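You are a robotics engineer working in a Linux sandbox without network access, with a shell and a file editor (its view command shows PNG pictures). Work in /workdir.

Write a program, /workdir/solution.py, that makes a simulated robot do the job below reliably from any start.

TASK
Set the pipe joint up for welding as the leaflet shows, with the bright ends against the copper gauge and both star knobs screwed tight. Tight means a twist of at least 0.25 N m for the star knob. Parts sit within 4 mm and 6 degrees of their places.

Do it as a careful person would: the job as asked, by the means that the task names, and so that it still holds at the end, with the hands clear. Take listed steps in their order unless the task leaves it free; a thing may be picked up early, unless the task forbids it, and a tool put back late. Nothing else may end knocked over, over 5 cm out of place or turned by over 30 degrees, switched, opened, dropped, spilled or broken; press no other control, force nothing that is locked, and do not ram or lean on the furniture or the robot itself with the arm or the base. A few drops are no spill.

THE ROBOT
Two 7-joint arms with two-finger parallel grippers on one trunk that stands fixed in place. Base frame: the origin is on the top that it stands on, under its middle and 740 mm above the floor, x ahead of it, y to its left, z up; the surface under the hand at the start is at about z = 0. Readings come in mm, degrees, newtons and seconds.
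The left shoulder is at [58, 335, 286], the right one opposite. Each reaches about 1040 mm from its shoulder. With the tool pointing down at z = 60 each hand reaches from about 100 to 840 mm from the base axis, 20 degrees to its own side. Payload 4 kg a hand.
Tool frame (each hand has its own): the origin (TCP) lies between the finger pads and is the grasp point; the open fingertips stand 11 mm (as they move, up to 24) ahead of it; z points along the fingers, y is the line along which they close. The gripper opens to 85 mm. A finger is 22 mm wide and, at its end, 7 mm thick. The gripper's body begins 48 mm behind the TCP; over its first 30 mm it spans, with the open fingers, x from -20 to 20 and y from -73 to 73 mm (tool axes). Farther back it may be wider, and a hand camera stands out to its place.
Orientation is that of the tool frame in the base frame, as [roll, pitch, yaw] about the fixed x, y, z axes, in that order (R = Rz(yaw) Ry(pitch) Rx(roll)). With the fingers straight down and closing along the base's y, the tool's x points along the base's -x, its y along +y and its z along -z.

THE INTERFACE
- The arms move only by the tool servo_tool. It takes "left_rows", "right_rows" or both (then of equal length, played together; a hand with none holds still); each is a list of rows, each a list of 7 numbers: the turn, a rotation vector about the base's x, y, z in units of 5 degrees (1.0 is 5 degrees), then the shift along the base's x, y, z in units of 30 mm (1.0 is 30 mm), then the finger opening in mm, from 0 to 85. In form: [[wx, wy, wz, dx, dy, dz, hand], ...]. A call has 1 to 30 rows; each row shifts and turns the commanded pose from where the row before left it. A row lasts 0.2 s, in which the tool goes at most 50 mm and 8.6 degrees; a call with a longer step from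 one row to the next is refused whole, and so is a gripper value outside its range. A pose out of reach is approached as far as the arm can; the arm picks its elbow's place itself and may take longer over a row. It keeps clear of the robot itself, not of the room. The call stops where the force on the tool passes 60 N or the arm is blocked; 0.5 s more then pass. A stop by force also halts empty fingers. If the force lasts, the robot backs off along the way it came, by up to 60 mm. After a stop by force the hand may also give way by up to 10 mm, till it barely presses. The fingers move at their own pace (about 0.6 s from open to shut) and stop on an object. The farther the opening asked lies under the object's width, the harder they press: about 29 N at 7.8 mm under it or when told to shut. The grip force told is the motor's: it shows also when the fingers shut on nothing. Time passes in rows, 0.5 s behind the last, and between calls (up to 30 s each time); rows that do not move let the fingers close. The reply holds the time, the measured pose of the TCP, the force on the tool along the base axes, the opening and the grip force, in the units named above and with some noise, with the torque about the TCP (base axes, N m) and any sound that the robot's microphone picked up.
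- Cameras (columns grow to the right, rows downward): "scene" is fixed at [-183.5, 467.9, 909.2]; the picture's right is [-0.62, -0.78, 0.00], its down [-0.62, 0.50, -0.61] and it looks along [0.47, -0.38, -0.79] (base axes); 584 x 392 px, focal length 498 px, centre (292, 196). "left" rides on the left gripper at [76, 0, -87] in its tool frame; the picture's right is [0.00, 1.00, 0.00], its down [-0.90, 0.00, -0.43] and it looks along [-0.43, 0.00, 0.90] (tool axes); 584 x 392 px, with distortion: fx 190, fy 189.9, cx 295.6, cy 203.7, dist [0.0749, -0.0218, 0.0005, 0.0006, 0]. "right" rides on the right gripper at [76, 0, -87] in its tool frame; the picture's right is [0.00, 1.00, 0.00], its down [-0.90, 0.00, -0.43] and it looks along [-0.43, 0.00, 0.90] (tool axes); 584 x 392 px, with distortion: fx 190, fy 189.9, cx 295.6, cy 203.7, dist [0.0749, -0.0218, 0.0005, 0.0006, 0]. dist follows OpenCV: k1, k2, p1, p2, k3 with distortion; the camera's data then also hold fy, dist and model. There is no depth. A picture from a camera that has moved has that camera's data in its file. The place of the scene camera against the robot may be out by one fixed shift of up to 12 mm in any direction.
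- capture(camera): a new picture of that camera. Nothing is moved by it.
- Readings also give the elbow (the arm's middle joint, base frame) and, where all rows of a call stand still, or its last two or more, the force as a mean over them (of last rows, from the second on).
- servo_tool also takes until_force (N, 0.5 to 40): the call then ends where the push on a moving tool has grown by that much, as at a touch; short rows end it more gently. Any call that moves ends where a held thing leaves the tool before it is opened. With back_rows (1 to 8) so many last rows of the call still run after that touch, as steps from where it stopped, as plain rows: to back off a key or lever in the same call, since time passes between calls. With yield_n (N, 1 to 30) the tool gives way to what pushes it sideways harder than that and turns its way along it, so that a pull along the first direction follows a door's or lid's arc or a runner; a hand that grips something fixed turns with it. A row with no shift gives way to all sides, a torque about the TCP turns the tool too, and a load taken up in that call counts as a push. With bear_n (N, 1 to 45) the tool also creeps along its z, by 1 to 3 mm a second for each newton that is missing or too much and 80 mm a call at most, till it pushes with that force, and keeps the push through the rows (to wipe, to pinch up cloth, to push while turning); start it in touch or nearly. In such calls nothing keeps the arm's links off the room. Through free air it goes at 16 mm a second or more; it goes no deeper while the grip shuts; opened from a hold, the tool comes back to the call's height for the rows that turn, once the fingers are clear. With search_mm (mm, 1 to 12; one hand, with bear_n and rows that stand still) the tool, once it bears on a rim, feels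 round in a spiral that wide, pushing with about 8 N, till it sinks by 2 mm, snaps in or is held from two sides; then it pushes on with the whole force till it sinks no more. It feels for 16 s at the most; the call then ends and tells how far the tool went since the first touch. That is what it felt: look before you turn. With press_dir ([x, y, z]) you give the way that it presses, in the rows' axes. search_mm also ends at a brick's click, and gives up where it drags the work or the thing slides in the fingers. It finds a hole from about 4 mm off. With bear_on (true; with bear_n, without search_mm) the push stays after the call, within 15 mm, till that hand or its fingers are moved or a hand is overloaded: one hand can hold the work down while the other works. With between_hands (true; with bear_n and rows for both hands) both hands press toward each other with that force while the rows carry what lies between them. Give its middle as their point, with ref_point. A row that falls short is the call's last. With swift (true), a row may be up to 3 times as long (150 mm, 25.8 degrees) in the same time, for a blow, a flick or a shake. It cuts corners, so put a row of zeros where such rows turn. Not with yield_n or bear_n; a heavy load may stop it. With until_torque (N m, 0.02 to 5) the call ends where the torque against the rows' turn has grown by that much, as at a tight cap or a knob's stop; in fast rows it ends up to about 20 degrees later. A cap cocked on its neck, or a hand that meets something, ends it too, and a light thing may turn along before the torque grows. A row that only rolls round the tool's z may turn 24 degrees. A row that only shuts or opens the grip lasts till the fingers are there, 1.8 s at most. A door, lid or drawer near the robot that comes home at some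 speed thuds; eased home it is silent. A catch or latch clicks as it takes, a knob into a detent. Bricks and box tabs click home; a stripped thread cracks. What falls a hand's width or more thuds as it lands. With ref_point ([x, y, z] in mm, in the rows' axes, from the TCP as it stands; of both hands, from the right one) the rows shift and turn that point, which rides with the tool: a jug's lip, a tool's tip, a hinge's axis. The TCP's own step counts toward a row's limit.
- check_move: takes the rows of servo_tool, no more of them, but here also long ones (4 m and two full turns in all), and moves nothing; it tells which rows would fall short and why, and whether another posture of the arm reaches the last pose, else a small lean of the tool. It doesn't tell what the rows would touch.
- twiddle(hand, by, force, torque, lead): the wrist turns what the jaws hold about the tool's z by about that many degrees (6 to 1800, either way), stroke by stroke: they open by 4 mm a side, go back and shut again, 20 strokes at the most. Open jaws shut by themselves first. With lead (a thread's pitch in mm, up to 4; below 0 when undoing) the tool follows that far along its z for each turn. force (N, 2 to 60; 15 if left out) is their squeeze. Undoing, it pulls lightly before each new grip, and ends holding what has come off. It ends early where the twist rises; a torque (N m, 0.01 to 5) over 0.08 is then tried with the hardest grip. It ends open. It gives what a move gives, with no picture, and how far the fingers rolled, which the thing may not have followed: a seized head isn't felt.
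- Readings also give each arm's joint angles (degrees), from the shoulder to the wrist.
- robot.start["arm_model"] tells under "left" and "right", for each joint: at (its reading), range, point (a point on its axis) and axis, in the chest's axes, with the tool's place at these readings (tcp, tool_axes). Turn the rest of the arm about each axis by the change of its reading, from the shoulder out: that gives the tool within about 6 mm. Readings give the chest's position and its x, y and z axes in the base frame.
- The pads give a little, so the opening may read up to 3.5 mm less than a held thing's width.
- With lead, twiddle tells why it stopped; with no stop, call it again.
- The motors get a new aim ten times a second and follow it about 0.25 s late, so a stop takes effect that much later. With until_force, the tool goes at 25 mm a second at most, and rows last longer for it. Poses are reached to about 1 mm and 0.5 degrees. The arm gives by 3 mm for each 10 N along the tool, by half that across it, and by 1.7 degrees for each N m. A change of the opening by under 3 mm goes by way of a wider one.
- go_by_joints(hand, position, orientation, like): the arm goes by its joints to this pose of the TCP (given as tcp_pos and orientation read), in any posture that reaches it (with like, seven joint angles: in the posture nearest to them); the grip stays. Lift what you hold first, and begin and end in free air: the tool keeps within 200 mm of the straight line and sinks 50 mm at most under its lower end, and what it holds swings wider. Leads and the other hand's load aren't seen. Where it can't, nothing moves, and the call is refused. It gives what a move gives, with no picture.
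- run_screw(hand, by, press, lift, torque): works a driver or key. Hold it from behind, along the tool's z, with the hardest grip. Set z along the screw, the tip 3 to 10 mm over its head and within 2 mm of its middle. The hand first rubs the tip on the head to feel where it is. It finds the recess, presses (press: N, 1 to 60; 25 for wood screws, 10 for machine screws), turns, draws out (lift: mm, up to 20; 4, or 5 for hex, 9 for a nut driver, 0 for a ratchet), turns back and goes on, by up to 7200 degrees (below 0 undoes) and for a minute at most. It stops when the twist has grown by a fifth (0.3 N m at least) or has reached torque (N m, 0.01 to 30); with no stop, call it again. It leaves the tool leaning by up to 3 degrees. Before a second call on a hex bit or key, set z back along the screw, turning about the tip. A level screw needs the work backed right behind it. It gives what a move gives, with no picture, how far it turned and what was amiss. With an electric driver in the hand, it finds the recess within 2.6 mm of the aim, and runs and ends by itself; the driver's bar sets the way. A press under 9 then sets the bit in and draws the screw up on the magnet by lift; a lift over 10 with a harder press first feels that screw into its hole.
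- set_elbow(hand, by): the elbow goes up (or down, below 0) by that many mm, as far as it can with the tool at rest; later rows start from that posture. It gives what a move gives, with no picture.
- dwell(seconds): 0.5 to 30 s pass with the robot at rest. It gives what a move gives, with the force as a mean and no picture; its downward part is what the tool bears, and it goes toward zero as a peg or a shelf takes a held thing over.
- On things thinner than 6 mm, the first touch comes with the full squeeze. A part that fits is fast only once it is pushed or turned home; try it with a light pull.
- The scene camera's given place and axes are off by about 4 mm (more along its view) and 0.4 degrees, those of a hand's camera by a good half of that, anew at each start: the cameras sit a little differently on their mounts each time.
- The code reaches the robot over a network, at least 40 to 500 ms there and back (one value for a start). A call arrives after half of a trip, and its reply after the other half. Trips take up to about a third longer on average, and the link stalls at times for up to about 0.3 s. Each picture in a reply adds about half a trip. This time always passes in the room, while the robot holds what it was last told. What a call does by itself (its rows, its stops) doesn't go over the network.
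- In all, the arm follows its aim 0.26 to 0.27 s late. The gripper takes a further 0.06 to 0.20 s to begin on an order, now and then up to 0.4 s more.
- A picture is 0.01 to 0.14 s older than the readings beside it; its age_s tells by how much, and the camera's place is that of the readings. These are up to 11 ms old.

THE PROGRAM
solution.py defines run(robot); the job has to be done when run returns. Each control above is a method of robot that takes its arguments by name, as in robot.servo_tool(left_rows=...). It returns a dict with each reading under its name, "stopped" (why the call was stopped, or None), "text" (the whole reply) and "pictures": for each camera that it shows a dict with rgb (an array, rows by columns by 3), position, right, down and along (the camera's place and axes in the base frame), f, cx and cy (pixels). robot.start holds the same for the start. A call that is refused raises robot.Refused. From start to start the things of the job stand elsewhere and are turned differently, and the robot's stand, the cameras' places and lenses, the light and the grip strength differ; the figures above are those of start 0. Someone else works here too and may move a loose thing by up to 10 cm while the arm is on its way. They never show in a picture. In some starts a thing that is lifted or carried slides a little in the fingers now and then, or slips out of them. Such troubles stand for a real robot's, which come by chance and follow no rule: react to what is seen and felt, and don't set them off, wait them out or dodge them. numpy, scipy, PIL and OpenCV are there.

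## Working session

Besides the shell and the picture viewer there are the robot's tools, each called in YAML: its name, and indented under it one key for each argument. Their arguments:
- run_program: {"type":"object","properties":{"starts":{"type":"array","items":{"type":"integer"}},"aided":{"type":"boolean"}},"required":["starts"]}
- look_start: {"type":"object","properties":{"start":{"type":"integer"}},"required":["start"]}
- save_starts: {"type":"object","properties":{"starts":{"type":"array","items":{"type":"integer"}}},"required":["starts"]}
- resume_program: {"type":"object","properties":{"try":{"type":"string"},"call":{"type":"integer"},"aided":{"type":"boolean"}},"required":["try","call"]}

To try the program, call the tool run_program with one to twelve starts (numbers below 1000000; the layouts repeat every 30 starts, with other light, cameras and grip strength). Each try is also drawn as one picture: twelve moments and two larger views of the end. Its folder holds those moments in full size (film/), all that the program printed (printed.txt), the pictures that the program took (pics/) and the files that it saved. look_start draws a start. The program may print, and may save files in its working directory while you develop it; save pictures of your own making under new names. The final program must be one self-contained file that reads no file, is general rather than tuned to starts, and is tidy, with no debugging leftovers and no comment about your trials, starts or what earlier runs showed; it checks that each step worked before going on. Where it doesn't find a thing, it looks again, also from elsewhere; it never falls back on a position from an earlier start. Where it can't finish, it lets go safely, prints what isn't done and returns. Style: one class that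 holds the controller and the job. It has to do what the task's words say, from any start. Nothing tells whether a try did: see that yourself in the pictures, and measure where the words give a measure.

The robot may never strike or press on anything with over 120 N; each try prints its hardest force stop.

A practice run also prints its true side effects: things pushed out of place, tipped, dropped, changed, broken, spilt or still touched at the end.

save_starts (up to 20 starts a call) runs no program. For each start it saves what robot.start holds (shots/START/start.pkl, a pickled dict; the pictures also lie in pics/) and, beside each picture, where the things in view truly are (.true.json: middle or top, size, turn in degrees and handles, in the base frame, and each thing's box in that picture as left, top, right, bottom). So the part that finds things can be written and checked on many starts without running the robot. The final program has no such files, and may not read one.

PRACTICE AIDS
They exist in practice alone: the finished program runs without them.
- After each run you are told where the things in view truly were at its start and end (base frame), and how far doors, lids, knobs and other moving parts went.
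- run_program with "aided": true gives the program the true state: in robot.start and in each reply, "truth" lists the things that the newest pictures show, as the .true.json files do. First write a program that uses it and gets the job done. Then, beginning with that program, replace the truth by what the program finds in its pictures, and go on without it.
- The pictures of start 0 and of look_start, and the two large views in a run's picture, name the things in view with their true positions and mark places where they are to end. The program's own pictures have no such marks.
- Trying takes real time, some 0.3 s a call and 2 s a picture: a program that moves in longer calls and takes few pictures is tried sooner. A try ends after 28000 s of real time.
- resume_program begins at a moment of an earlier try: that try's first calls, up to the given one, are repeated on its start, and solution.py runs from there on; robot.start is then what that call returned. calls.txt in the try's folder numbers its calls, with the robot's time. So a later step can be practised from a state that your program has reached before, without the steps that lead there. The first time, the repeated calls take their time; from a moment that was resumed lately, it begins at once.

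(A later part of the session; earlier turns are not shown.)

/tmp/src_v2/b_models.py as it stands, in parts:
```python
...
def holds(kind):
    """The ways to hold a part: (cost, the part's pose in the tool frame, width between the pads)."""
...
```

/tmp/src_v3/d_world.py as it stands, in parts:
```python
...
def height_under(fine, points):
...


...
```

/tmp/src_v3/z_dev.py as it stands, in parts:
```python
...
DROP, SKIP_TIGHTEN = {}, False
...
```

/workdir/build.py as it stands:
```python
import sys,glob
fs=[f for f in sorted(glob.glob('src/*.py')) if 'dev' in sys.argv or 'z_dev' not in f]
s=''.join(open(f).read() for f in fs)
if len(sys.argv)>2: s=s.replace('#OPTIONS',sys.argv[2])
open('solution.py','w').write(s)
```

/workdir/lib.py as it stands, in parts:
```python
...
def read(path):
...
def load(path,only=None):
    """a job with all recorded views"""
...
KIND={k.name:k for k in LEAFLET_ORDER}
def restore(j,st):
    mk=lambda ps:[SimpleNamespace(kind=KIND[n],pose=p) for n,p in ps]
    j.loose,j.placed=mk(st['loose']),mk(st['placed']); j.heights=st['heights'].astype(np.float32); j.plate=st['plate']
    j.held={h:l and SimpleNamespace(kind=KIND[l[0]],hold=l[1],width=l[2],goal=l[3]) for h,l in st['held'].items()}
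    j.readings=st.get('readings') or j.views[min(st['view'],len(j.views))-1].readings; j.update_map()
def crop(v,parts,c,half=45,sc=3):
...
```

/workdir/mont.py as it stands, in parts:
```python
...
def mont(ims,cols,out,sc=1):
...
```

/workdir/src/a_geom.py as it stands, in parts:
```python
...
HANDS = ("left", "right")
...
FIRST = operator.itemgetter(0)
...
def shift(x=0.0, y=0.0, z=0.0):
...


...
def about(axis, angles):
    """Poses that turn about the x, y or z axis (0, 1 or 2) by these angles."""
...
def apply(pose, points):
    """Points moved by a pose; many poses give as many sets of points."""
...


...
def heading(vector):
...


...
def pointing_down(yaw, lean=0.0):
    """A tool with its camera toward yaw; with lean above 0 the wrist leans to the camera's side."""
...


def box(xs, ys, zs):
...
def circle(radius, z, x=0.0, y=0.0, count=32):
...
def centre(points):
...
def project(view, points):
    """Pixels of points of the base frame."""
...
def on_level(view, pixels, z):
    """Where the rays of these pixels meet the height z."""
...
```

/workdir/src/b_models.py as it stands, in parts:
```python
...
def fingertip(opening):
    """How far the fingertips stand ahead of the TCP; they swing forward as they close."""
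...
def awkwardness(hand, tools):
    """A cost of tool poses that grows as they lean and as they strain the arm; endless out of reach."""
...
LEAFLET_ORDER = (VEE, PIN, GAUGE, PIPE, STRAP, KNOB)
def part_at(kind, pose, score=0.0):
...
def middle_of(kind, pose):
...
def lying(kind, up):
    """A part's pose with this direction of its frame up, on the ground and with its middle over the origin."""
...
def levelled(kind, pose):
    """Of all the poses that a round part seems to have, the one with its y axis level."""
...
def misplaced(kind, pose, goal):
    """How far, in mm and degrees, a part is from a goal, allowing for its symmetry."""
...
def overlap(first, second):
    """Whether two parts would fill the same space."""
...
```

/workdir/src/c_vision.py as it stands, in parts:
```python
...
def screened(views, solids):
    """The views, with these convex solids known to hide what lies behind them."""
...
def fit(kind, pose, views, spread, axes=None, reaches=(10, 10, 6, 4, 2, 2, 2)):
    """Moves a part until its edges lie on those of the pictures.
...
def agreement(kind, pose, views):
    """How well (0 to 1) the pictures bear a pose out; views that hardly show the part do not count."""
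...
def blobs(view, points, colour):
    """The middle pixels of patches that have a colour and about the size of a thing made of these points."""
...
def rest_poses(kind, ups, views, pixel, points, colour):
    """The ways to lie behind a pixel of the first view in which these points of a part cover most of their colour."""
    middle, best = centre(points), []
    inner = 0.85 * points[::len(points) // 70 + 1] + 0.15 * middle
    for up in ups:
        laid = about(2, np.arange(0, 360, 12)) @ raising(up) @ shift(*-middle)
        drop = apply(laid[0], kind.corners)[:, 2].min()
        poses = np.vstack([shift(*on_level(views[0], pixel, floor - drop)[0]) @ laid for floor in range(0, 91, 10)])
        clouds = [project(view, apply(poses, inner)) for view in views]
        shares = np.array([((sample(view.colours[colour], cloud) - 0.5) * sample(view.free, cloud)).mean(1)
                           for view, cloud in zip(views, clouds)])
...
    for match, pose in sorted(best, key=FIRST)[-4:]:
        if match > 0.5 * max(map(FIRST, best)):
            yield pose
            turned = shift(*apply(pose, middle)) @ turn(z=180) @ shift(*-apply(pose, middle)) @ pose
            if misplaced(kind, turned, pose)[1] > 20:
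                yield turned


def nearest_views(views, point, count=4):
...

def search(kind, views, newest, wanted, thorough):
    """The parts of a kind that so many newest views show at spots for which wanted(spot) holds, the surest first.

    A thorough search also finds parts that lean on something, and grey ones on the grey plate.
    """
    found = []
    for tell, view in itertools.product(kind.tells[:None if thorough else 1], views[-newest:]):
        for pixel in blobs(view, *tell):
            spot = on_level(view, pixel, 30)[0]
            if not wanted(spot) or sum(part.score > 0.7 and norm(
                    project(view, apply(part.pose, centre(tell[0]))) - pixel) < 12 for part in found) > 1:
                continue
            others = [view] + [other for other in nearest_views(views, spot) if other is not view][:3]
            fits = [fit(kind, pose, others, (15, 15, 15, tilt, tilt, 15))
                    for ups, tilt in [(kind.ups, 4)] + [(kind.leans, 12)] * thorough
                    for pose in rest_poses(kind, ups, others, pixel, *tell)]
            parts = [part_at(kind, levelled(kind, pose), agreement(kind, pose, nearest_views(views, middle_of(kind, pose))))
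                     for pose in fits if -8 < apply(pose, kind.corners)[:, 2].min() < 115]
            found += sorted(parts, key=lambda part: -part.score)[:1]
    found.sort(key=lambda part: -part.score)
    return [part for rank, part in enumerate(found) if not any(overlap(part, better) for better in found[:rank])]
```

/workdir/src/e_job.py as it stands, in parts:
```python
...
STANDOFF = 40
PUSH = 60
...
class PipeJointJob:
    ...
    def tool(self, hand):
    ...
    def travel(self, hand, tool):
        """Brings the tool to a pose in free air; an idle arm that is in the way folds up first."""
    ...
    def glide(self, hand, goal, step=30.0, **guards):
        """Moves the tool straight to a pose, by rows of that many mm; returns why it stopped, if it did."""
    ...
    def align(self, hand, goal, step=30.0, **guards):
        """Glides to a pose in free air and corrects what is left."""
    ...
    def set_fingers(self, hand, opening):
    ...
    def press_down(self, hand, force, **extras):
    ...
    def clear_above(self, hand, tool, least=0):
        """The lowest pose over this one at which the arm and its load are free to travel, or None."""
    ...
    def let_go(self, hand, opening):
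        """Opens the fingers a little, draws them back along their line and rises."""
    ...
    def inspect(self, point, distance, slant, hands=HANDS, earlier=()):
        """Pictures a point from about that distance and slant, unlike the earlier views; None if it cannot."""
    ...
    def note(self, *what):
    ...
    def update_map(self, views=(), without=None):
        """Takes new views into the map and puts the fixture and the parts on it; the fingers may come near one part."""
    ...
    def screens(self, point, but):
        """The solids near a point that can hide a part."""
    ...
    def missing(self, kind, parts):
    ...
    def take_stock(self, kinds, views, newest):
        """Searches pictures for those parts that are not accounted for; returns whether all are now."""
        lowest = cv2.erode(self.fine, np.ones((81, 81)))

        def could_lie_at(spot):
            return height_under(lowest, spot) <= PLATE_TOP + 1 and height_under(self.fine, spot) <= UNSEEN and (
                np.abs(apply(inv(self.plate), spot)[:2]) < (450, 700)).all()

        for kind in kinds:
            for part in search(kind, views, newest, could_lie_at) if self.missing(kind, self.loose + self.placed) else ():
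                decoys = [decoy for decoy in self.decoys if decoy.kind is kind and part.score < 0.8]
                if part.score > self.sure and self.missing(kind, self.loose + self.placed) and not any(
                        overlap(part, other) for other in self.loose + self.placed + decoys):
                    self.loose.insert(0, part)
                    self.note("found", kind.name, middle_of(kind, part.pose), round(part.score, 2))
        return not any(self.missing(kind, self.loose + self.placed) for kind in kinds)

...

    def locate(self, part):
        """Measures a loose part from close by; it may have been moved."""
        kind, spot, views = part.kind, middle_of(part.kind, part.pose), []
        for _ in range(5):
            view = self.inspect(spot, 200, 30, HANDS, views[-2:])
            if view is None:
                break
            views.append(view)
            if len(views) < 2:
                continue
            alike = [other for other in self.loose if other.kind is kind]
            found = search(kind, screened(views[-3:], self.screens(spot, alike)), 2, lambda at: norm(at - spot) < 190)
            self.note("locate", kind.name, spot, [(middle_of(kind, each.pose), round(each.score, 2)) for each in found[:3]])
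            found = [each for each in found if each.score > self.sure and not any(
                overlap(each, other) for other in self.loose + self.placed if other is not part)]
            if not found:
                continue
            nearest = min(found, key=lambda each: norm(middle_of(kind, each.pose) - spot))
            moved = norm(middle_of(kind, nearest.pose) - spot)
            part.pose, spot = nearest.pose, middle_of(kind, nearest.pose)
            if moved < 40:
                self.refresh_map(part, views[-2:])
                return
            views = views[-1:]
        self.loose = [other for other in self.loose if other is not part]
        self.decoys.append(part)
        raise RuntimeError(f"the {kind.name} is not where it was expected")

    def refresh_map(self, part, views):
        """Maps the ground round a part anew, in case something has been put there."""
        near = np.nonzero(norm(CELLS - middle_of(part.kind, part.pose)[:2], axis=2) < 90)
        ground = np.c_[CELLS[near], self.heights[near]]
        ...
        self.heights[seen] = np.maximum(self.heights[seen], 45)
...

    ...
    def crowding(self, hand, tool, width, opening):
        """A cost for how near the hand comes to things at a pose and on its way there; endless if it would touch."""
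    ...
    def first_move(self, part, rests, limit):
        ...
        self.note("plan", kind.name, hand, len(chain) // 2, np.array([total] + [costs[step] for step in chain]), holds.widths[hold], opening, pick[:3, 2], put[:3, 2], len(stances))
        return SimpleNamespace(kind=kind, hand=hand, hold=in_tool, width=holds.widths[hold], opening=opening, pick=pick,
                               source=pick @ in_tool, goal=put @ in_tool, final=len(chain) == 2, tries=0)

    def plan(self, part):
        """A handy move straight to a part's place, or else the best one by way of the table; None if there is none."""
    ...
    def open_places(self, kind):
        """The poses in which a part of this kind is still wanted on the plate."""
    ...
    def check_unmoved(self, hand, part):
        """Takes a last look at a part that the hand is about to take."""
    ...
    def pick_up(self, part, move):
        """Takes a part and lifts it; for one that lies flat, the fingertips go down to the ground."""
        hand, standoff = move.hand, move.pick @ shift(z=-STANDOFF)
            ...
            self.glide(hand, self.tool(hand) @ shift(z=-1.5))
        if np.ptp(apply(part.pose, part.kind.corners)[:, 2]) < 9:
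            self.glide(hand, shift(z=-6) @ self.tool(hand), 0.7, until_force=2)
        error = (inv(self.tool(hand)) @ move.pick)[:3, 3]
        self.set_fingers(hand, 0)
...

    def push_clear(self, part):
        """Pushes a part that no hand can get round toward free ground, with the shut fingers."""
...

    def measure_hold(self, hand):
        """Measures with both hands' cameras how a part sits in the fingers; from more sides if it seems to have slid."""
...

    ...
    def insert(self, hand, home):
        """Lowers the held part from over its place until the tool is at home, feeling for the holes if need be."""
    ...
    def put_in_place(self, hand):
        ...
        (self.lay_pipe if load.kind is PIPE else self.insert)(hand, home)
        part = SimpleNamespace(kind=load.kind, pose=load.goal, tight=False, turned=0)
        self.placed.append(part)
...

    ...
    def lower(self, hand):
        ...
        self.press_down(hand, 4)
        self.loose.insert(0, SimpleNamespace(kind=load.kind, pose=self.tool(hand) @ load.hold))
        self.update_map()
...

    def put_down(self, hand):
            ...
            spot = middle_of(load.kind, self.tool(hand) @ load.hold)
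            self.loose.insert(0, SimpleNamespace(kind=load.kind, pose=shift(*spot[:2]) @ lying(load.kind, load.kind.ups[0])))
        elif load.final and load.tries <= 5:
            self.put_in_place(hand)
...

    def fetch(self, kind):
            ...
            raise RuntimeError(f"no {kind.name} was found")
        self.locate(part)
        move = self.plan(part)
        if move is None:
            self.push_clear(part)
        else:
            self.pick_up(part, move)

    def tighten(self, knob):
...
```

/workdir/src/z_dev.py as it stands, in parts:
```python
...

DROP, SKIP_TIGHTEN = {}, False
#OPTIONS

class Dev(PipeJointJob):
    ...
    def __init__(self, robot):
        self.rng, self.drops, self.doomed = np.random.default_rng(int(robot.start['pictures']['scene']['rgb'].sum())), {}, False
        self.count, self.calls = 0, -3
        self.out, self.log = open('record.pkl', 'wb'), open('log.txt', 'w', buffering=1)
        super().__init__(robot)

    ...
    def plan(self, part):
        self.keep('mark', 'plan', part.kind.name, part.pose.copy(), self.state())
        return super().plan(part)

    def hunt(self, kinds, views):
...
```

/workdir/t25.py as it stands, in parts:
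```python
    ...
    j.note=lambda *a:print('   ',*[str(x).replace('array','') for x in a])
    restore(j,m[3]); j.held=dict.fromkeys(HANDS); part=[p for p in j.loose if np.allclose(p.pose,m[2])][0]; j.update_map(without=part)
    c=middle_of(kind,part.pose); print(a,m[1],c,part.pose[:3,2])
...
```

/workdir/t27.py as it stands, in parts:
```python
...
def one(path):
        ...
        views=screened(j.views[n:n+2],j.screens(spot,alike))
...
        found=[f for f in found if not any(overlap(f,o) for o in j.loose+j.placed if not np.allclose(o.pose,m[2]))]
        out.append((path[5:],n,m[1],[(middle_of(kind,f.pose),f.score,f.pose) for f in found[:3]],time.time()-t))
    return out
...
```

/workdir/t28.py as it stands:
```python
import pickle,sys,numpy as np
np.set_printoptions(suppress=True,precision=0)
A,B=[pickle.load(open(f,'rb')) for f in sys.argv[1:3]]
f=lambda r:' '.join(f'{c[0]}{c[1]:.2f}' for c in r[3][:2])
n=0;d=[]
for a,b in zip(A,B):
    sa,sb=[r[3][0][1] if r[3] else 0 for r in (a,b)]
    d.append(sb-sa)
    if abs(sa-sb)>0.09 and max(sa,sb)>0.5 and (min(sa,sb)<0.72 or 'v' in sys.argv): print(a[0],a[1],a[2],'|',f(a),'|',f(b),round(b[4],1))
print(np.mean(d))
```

```bash
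cd /workdir && python3 - <<'E'
p='src/c_vision.py'; s=open(p).read()
a=s.index("        spreads = np.array([cloud - cloud.mean"); b=s.index("    for match, pose in sorted(best, key=FIRST)[-4:]:")
s=s[:a]+'''        shares = shares.clip(-0.1) * np.r_[2, np.ones(len(views) - 1)][:, None]
        index = shares.sum(0).argmax()
        sizes = [cv2.contourArea(cv2.convexHull(cloud[index].astype(np.float32))) ** 0.5 for cloud in clouds]
        if shares[:, index].sum() > 0.3:
            best.append((shares[:, index] @ sizes, poses[index]))
'''+s[b:]
open(p,'w').write(s)
E
export OMP_NUM_THREADS=1 OPENBLAS_NUM_THREADS=1; python3 t27.py /tmp/loc_new.pkl && python3 t28.py /tmp/loc_old.pkl /tmp/loc_new.pkl
```

```text
329 mean time 0.49213836982982134
012_start21 83 pipe | [497. 139.  14.]0.45 [324. 152.  20.]0.30 | [335. 231.  43.]0.79 [497. 139.  14.]0.45 0.9
012_start21 98 pipe | [335. 196.  51.]0.41 | [335. 231.  43.]0.78 0.4
012_start21 121 pipe | [333. 202.  46.]0.38 [325. 132.  41.]0.26 | [335. 231.  43.]0.77 [530. 231.  25.]0.14 0.6
012_start21 146 pipe | [487. 145.  52.]0.32 [317. 156.  25.]0.30 | [335. 231.  43.]0.81 [487. 145.  52.]0.32 0.7
012_start21 160 pipe |  | [335. 231.  43.]0.82 0.4
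0.007220104649798612
```

```bash
cd /workdir && python3 - <<'E'
s=open('t27.py').read()
s=s.replace("        found=search(kind,views,2,lambda at:norm(at-spot)<190,len(sys.argv)>2)\n        found=[f for f in found if not any(overlap(f,o) for o in j.loose+j.placed if not np.allclose(o.pose,m[2]))]\n",
"""        for th in (False,True)[:len(sys.argv)-1]:
            found=search(kind,views,2,lambda at:norm(at-spot)<190,th)
            found=[f for f in found if not any(overlap(f,o) for o in j.loose+j.placed if not np.allclose(o.pose,m[2]))]
            if found and found[0].score>0.68: break
""")
open('t27.py','w').write(s)
s=open('t28.py').read()
s=s.replace("if abs(sa-sb)>0.09 and max(sa,sb)>0.5 and (min(sa,sb)<0.72 or 'v' in sys.argv)","if (abs(sa-sb)>0.09 and max(sa,sb)>0.5 and min(sa,sb)<0.72) or ('v' in sys.argv and sb<0.62)")
open('t28.py','w').write(s)
E
export OMP_NUM_THREADS=1 OPENBLAS_NUM_THREADS=1; python3 t27.py /tmp/loc_th.pkl th && python3 t28.py /tmp/loc_new.pkl /tmp/loc_th.pkl v
```

```text
329 mean time 0.719956434968757
011_start15 18 vee block | [ 175. -286.   30.]0.59 | [ 175. -285.   31.]0.60 2.8
011_start9 28 vee block | [313. 171.  25.]0.57 | [313. 171.  25.]0.57 1.5
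011_start9 35 vee block | [225. 280.  28.]0.32 | [225. 280.  28.]0.32 1.0
012_start12 57 gauge | [322. -79.   0.]0.30 | [ 355. -137.   15.]0.30 0.7
012_start16 40 vee block | [ 595. -273.   26.]0.39 | [ 595. -273.   26.]0.39 1.6
012_start16 103 gauge | [442. 139.  20.]0.35 | [442. 139.  20.]0.35 0.4
012_start17 43 stop pin | [106. 136.  14.]0.49 | [106. 136.  15.]0.53 2.4
012_start17 107 star knob | [240.  75.  13.]0.30 [491.  81.  16.]0.30 | [609.  64.  32.]0.42 [563.  45.  20.]0.35 9.8
012_start17 117 star knob | [607. 573.  31.]0.41 [623. 601.  17.]0.37 | [607. 573.  31.]0.41 [617. 597.  32.]0.40 5.2
012_start17 129 star knob | [610. 597.  34.]0.40 [657. 579.  60.]0.40 | [612. 590.  30.]0.48 [663. 580.  57.]0.43 6.2
012_start17 186 star knob | [602. 583.  14.]0.44 [685. 606.  29.]0.43 | [601. 583.  14.]0.54 [602. 611.  23.]0.52 4.7
012_start17 198 star knob | [655. 579.  62.]0.40 [610. 592.  32.]0.40 | [608. 596.  30.]0.46 [665. 583.  56.]0.44 6.3
012_start18 28 vee block | [307.  30.  57.]0.61 [341. 165.  27.]0.30 | [307.  30.  57.]0.61 [341. 165.  27.]0.30 4.7
012_start20 58 gauge | [413.  85.   0.]0.30 | [413.  85.   0.]0.30 0.6
012_start21 30 vee block | [298.  -0.  39.]0.50 | [298.  -0.  39.]0.50 5.1
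012_start21 34 vee block | [299.  -0.  46.]0.53 | [299.  -0.  46.]0.53 4.8
012_start21 59 gauge | [384. 430.  44.]0.31 | [367. 450.  25.]0.33 0.3
012_start22 28 vee block | [ 180. -371.   31.]0.53 | [ 181. -372.   27.]0.89 3.0
012_start41 26 vee block | [ 451. -232.   28.]0.58 | [ 451. -232.   28.]0.58 3.0
012_start43 22 vee block | [334. 179.  28.]0.45 | [334. 179.  28.]0.45 3.7
012_start43 68 vee block |  |  0.0
012_start43 77 vee block | [333. 174.  40.]0.38 | [333. 167.  45.]0.79 4.3
0.0037126624610140627
```

```bash
cd /workdir && cat > t29.py <<'E'
# crops of replayed locate results: file, then start:view items
from lib import *
import sys
res=pickle.load(open(sys.argv[1],'rb')); ims=[]
for a in sys.argv[2:]:
    run,s,n=a.split('/'); n=int(n); r=[r for r in res if r[0]==f'{run}_start{s}' and r[1]==n][0]
    j=load('runs/'+r[0],only=(n,n+1)); k=KIND[r[2]]
    m=[m for m in j.R['marks'] if m[0]=='locate' and m[3]['view']==n][0]
    c=r[3][0][0] if r[3] else middle_of(k,m[2])
    ims+=[crop(v,[(k,r[3][0][2])] if r[3] else [],c,70,2) for v in j.views[n:n+2]]
mont.mont(ims,4,'v/m.png')
E
python3 t29.py /tmp/loc_th.pkl 011/15/18 011/9/28 011/9/35 012/16/40 012/18/28 012/21/30 012/41/26 012/43/22
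```

```text
(no output)
```

View /workdir/v/m.png

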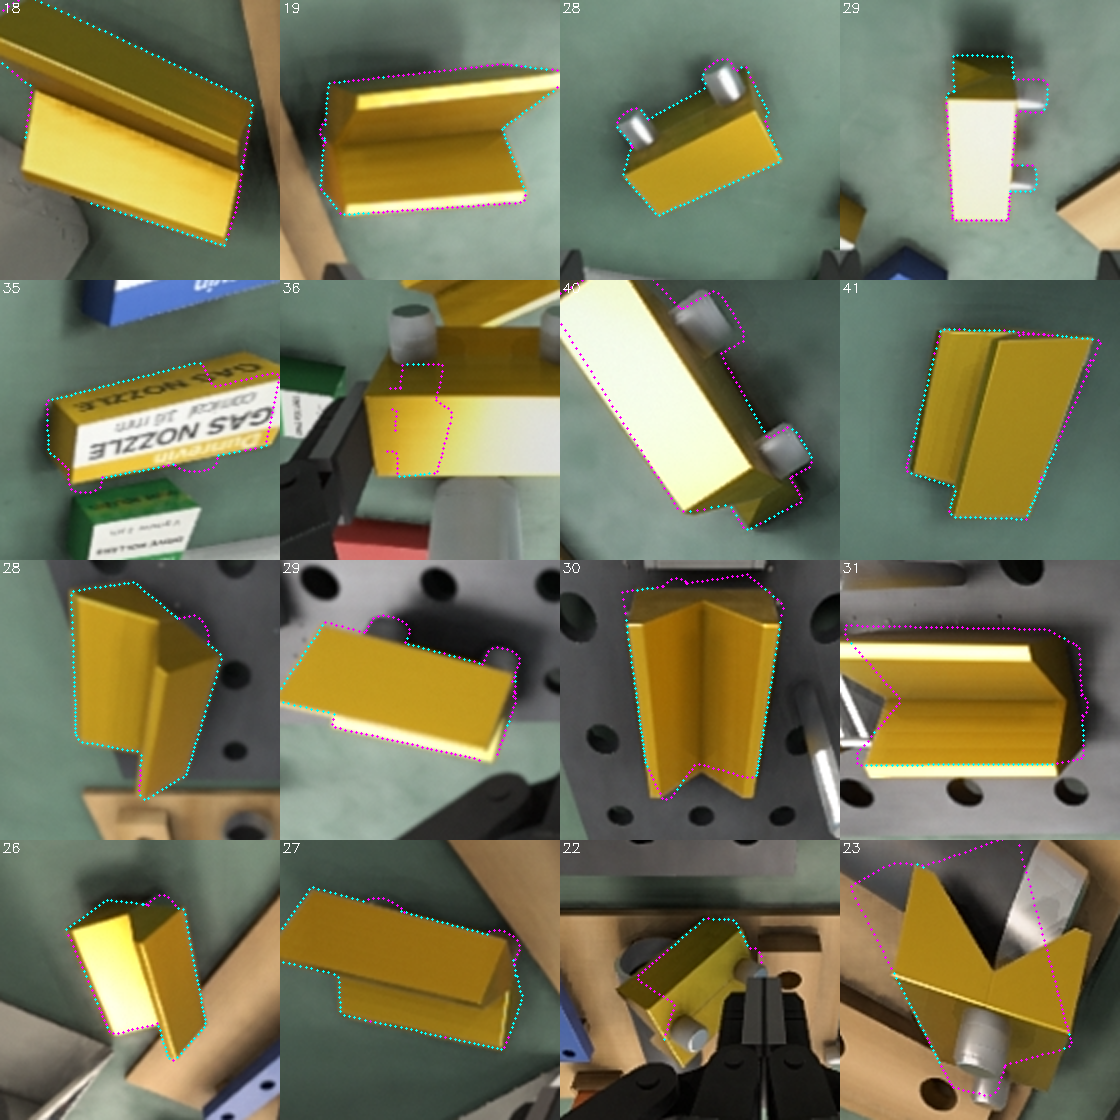

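```bash
cd /workdir && cat > t30.py <<'E'
# thorough search on given views: run/start:kind:x,y,z:views
from lib import *
import sys
ims=[]
for a in sys.argv[1:]:
    p,k,c,vs=a.split(':'); c=np.array(eval(c),float); vs=list(eval('['+vs+']')); k=[x for x in LEAFLET_ORDER if k in x.name][0]
    j=load('runs/'+p.replace('/','_start'),only=vs)
    st=[m[3] for m in j.R['marks'] if m[3]['view']<=vs[-1]][-1]
    j.loose,j.placed=[[SimpleNamespace(kind=KIND[a],pose=p) for a,p in st[q]] for q in ('loose','placed')]
    views=screened([j.views[i] for i in vs],j.screens(c,[o for o in j.loose if o.kind is k]))
    for th in (False,True):
        t=time.time(); f=search(k,views,2,lambda at:norm(at-c)<190,th)
        print(a,th,[(middle_of(k,x.pose),round(x.score,2)) for x in f[:3]],round(time.time()-t,1))
    f=sorted(f,key=lambda x:norm(middle_of(k,x.pose)-c))
    ims+=[crop(v,[(k,x.pose) for x in f[:1]],c,80,2) for v in views[-2:]]
mont.mont(ims,4,'v/m.png')
E
python3 t30.py 012/12:gauge:340,-100,54:58,59 012/12:gauge:340,-100,54:59,60,61 012/20:gauge:342,60,75:59,60 012/20:gauge:342,60,75:60,61,62 012/17:knob:391,51,41:108,109,110 012/43:vee:334,179,28:22,23,24 2>&1 | sed 's/array//g'
```

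```text
012/12:gauge:340,-100,54:58,59 False [] 0.0
012/12:gauge:340,-100,54:58,59 True [(([ 354.13, -133.53,   14.76]), 0.3)] 0.2
012/12:gauge:340,-100,54:59,60,61 False [(([ 336.23, -113.63,   39.31]), 0.3), (([ 343.6 , -151.91,    0.  ]), 0.3)] 0.1
012/12:gauge:340,-100,54:59,60,61 True [(([ 340.66, -100.36,   54.58]), 0.86), (([ 343.6 , -151.91,    0.  ]), 0.3)] 0.9
012/20:gauge:342,60,75:59,60 False [(([371.4 ,  76.78,  49.78]), 0.3), (([362.14, -64.38,   0.  ]), 0.3)] 0.1
012/20:gauge:342,60,75:59,60 True [(([342.74, -31.6 ,  44.69]), 0.54), (([371.4 ,  76.78,  49.78]), 0.3)] 0.7
012/20:gauge:342,60,75:60,61,62 False [(([384.47, 147.1 ,   0.  ]), 0.3)] 0.1
012/20:gauge:342,60,75:60,61,62 True [(([342.39,  57.48,  74.72]), 0.77)] 1.1
012/17:knob:391,51,41:108,109,110 False [(([491.4 , -15.55,  11.88]), 0.3), (([239.66,  76.09,  13.35]), 0.3), (([469.31,  32.18,  28.19]), 0.19)] 1.7
012/17:knob:391,51,41:108,109,110 True [(([373.8 ,  44.9 ,  30.56]), 0.3), (([491.4 , -15.55,  11.88]), 0.3), (([239.66,  76.09,  13.35]), 0.3)] 9.9
012/43:vee:334,179,28:22,23,24 False [(([335.15, 164.78,  41.66]), 0.23)] 1.7
012/43:vee:334,179,28:22,23,24 True [(([333.36, 167.29,  45.75]), 0.81)] 3.9
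```

View /workdir/v/m.png

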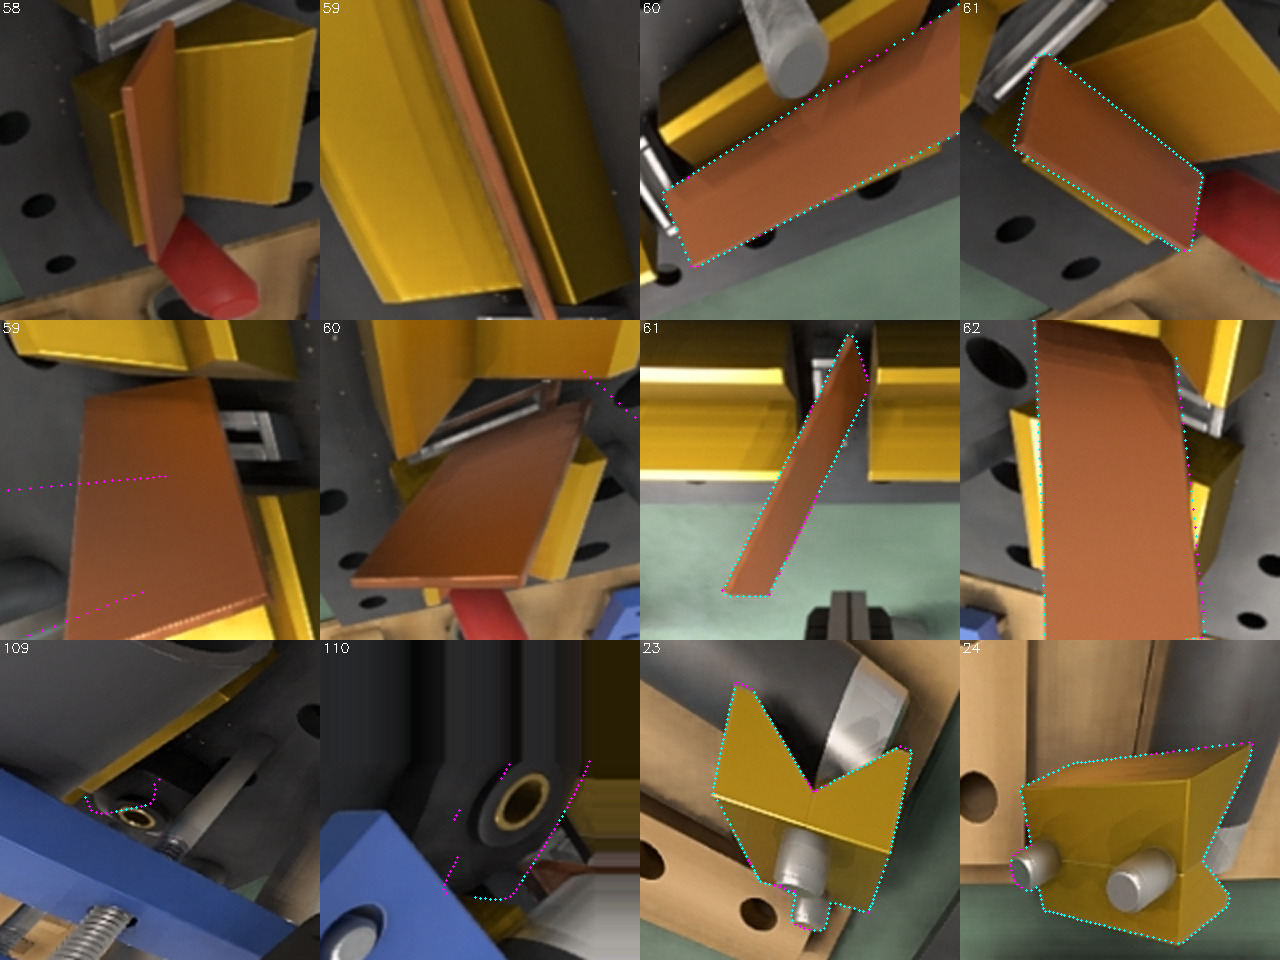

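```bash
cd /workdir && cat > ed.py <<'E'
def sub(p,a,b):
    s=open(p).read(); assert s.count(a)==1,(p,s.count(a),a); open(p,'w').write(s.replace(a,b))
def between(p,a,b,new):
    s=open(p).read(); assert s.count(a)==1,(p,s.count(a),a); i=s.index(a); j=s.index(b,i+len(a)) if b else len(s); open(p,'w').write(s[:i]+new+s[j:])
G,M,V,W,J,D=['src/'+n+'.py' for n in 'a_geom b_models c_vision d_world e_job z_dev'.split()]
E
python3 - <<'E'
from ed import *
between(V,'def search(',None,'''def search(kind, views, newest, wanted, thorough, hints=()):
    """The parts of a kind that so many newest views show at spots for which wanted(spot) holds, the surest first.

    A thorough search also finds parts that lean on something, and grey ones on the grey plate. hints: likely poses.
    """
    def best_of(poses):
        parts = [part_at(kind, levelled(kind, pose), agreement(kind, pose, nearest_views(views, middle_of(kind, pose))))
                 for pose in poses if -8 < apply(pose, kind.corners)[:, 2].min() < 115]
        return sorted(parts, key=lambda part: -part.score)[:1]

    found = best_of(fit(kind, pose, views, (8, 8, 8, 4, 4, 4)) for pose in hints)
    for tell, view in itertools.product(kind.tells[:None if thorough else 1], views[-newest:]):
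        for pixel in blobs(view, *tell):
            spot = on_level(view, pixel, 30)[0]
            if not wanted(spot) or sum(part.score > 0.7 and norm(
                    project(view, apply(part.pose, centre(tell[0]))) - pixel) < 12 for part in found) > 1:
                continue
            others = [view] + [other for other in nearest_views(views, spot) if other is not view][:3]
            found += best_of(fit(kind, pose, others, (15, 15, 15, tilt, tilt, 15))
                             for ups, tilt in [(kind.ups, 4)] + [(kind.leans, 12)] * thorough
                             for pose in rest_poses(kind, ups, others, pixel, *tell))
    found.sort(key=lambda part: -part.score)
    return [part for rank, part in enumerate(found) if not any(overlap(part, better) for better in found[:rank])]
''')
sub(J,'''            for part in search(kind, views, newest, could_lie_at) if self.missing(kind, self.loose + self.placed) else ():
''','''            if not self.missing(kind, self.loose + self.placed):
                continue
            for part in search(kind, views, newest, could_lie_at, thorough=self.has_bearings):
''')
between(J,'    def locate(self, part):','    def refresh_map(','''    def sighting(self, part, views):
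        """The pose, near the one expected, in which the views show a loose part, or None."""
        kind, spot = part.kind, middle_of(part.kind, part.pose)
        views = screened(views, self.screens(spot, [other for other in self.loose if other.kind is kind]))
        others = [other for other in self.loose + self.placed if other is not part]
        for thorough in (False, True):
            found = search(kind, views, 2, lambda at: norm(at - spot) < 190, thorough, [part.pose])
            self.note("locate", kind.name, thorough, spot, [(middle_of(kind, each.pose), round(each.score, 2)) for each in found[:3]])
            poses = [each.pose for each in found if each.score > self.sure and not any(overlap(each, other) for other in others)]
            if poses:
                return min(poses, key=lambda pose: norm(middle_of(kind, pose) - spot))
        return None

    def locate(self, part):
        """Measures a loose part from close by, and from other sides than the last time; it may have been moved."""
        fresh = 0
        for _ in range(5):
            spot = middle_of(part.kind, part.pose)
            view = self.inspect(spot, 200, 30, HANDS, part.views[-3:])
            if view is None:
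                break
            part.views, fresh = part.views[-2:] + [view], fresh + 1
            pose = self.sighting(part, part.views[-fresh:]) if fresh > 1 else None
            if pose is not None:
                part.pose, fresh = pose, 1
                if norm(middle_of(part.kind, pose) - spot) < 40:
                    self.refresh_map(part, part.views[-2:])
                    return
        self.loose = [other for other in self.loose if other is not part]
        self.decoys.append(part)
        raise RuntimeError(f"the {part.kind.name} is not where it was expected")

''')
sub(J,'''        return SimpleNamespace(kind=kind, hand=hand, hold=in_tool, width=holds.widths[hold], opening=opening, pick=pick,
                               source=pick @ in_tool, goal=put @ in_tool, final=len(chain) == 2, tries=0)
''','''        return SimpleNamespace(kind=kind, hand=hand, hold=in_tool, width=holds.widths[hold], depth=holds.depths[hold],
                               opening=opening, pick=pick, source=pick @ in_tool, goal=put @ in_tool,
                               final=len(chain) == 2, tries=0)
''')
sub(J,'''"""Takes a part and lifts it; for one that lies flat, the fingertips go down to the ground."""''','''"""Takes a part and lifts it; where the grip would be shallow, the fingertips go on until they touch."""''')
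sub(J,'''        if np.ptp(apply(part.pose, part.kind.corners)[:, 2]) < 9:
            self.glide(hand, shift(z=-6) @ self.tool(hand), 0.7, until_force=2)
''','''        if move.depth < 2:
            self.glide(hand, move.pick @ shift(z=3.5 - move.depth), 0.7, until_force=2)
''')
between(J,'    def push_clear(self, part):','    def measure_hold(','''    def pushes(self, part, flat):
        """The ways to move a part toward free ground, the best first: (hand, where the shut fingers start, direction)."""
        points, corners = apply(part.pose, part.kind.filling), apply(part.pose, part.kind.corners)
        middle, low, top = middle_of(part.kind, part.pose), corners[:, 2].min(), corners[:, 2].max()
        along = heading(np.linalg.eigh(np.cov(points[:, :2].T))[1][:, 1])
        fingers = pointing_down(*box(range(0, 360, 90), (0, -25, 25), (0,)).T[:2]) @ shift(z=-fingertip(0))
        around, options = cv2.dilate(self.fine, np.ones((51, 51))), []
        for frame in shift(*middle[:2]) @ about(2, np.r_[along + np.arange(0, 360, 22.5),
                                                         heading(self.plate[:2, 0]) + np.arange(0, 360, 90)]):
            track = points + np.linspace(0, PUSH, 7)[:, None, None] * frame[:3, 0]
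            blocked = (height_under(self.fine, track) > track[..., 2] + 4).mean(1)
            cost = 100 * (blocked.max() - blocked[0]) + 10 * (height_under(around, track[-1]) > low + 5).mean()
            behind = apply(inv(frame), corners)[:, 0].min() - 15
            tips = [(0, 0, top + 6)] if flat else box((behind,), (0, -6, 6), np.arange(low + 3, top - 4, 4))
            for hand, tip in itertools.product(HANDS, tips):
                starts = frame @ shift(*tip) @ fingers
                costs = cost + norm((tip[1], tip[2] - middle[2])) / 6 + awkwardness(hand, starts)
                options += [(each, hand, start, frame[:3, 0]) for each, start in zip(costs, starts) if each < 25]
        return [option[1:] for option in sorted(options, key=FIRST)]

    def push_clear(self, part):
        """Pushes a part that no hand can get round toward free ground; a flat one is dragged by its top."""
        flat = np.ptp(apply(part.pose, part.kind.corners)[:, 2]) < 9
        for hand, start, way in self.pushes(part, flat):
            if all(self.crowding(hand, shift(*far * way) @ start, 0, 0) < 7 for far in np.linspace(0, PUSH, 4)):
                break
        else:
            self.loose.sort(key=lambda other: other is part)
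            raise RuntimeError(f"no hand can take the {part.kind.name}")
        self.note("push", part.kind.name, hand, start[:3, 3], start[:3, 2], way)
        self.tried.append((hand, start))
        self.travel(hand, self.clear_above(hand, start @ shift(z=-STANDOFF)))
        self.set_fingers(hand, 0)
        self.align(hand, start @ shift(z=-STANDOFF), until_force=8)
        self.check_unmoved(hand, part)
        self.align(hand, start, 5, until_force=4)
        if flat:
            self.press_down(hand, 5)
        guards = {"bear_n": 5, "press_dir": [0, 0, -1]} if flat else {}
        self.glide(hand, shift(*PUSH * way) @ self.tool(hand), 3, until_force=15, **guards)
        self.note("pushed", (self.tool(hand) - start)[:3, 3], self.readings[hand + "_ft_force"], self.readings["stopped"])
        part.pose = shift(*(self.tool(hand) - start)[:2, 3]) @ part.pose
        self.update_map()
        self.let_go(hand, 0)

''')
sub(J,"part = SimpleNamespace(kind=load.kind, pose=load.goal, tight=False, turned=0)","part = part_at(load.kind, load.goal)")
sub(J,"self.loose.insert(0, SimpleNamespace(kind=load.kind, pose=self.tool(hand) @ load.hold))","self.loose.insert(0, part_at(load.kind, self.tool(hand) @ load.hold))")
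sub(J,'''            self.loose.insert(0, SimpleNamespace(kind=load.kind, pose=shift(*spot[:2]) @ lying(load.kind, load.kind.ups[0])))
''','''            spot[2] = np.median(height_under(self.fine, spot + circle(25, 0)).clip(max=60))
            self.loose.insert(0, part_at(load.kind, shift(*spot) @ lying(load.kind, load.kind.ups[0])))
''')
sub(J,'''        self.locate(part)
        move = self.plan(part)
        if move is None:
''','''        self.locate(part)
        if any(np.less(misplaced(kind, part.pose, place), (2, 3)).all() for place in self.open_places(kind)):
            self.loose = [other for other in self.loose if other is not part]
            self.placed.append(part)
            self.update_map()
        elif (move := self.plan(part)) is None:
''')
E
sed -i 's/SimpleNamespace(kind=KIND\[n\],pose=p)/part_at(KIND[n],p)/' lib.py
sed -i 's/j.update_map(without=part)/j.refresh_map(part,j.views[n-2:n]) if a[:3]=="011" else j.update_map(without=part)/' t25.py
python3 t25.py 012/19 012/43 012/16 011/13
```

```text
012/19 stop pin [ 500.11 -310.79   12.62] [ 0.02 -1.   -0.01]
  plan 3.3
    push stop pin right [ 469.27 -266.09   41.68] [ 0.39  0.17 -0.91] [ 0.4  -0.92  0.  ]
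   ZeroDivisionError('division by zero') 0.6
012/43 stop pin [ 414.08 -212.35   11.76] [1. 0. 0.]
    plan stop pin left 2 [33.46  0.7   0.01  1.65  1.65] 62 80 [ 0.  0. -1.] [ 0.  0. -1.] 43
  plan 3.2
   RuntimeError('no hand can take the stop pin') 1.0
012/16 gauge [438.49 141.27   9.41] [-0.84 -0.55  0.02]
  plan 0.5
    push gauge left [438.49 141.27  44.54] [-0. -0. -1.] [-1. -0.  0.]
   ZeroDivisionError('division by zero') 0.1
011/13 stop pin [252.68 -38.86  12.19] [-0.49 -0.87 -0.02]
  plan 3.5
    push stop pin right [254.21 -66.22  41.12] [ 0.12 -0.41 -0.91] [-0.27  0.96  0.  ]
   ZeroDivisionError('division by zero') 0.8
```

```bash
cd /workdir && python3 - <<'E'
from ed import *
sub(D,"DROP, SKIP_TIGHTEN = {}, False\n","DROP, SKIP_TIGHTEN, FORCE_PUSH = {}, False, ()\n")
sub(D,"""        return super().plan(part)
""","""        if part.kind.name in FORCE_PUSH and part.kind.name not in self.forced and middle_of(part.kind, part.pose)[2] < 15:
            self.forced.append(part.kind.name)
            return None
        return super().plan(part)
""")
sub(D,"        self.count, self.calls = 0, -3\n","        self.count, self.calls, self.forced = 0, -3, []\n")
E
python3 build.py dev "DROP, FORCE_PUSH = {**{k.name: 0.25 for k in LEAFLET_ORDER}, 'gauge': 0.6, 'star knob': 0.4}, ('gauge', 'stop pin')" && python3 -c "import solution"
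```

```text
(no output)
```

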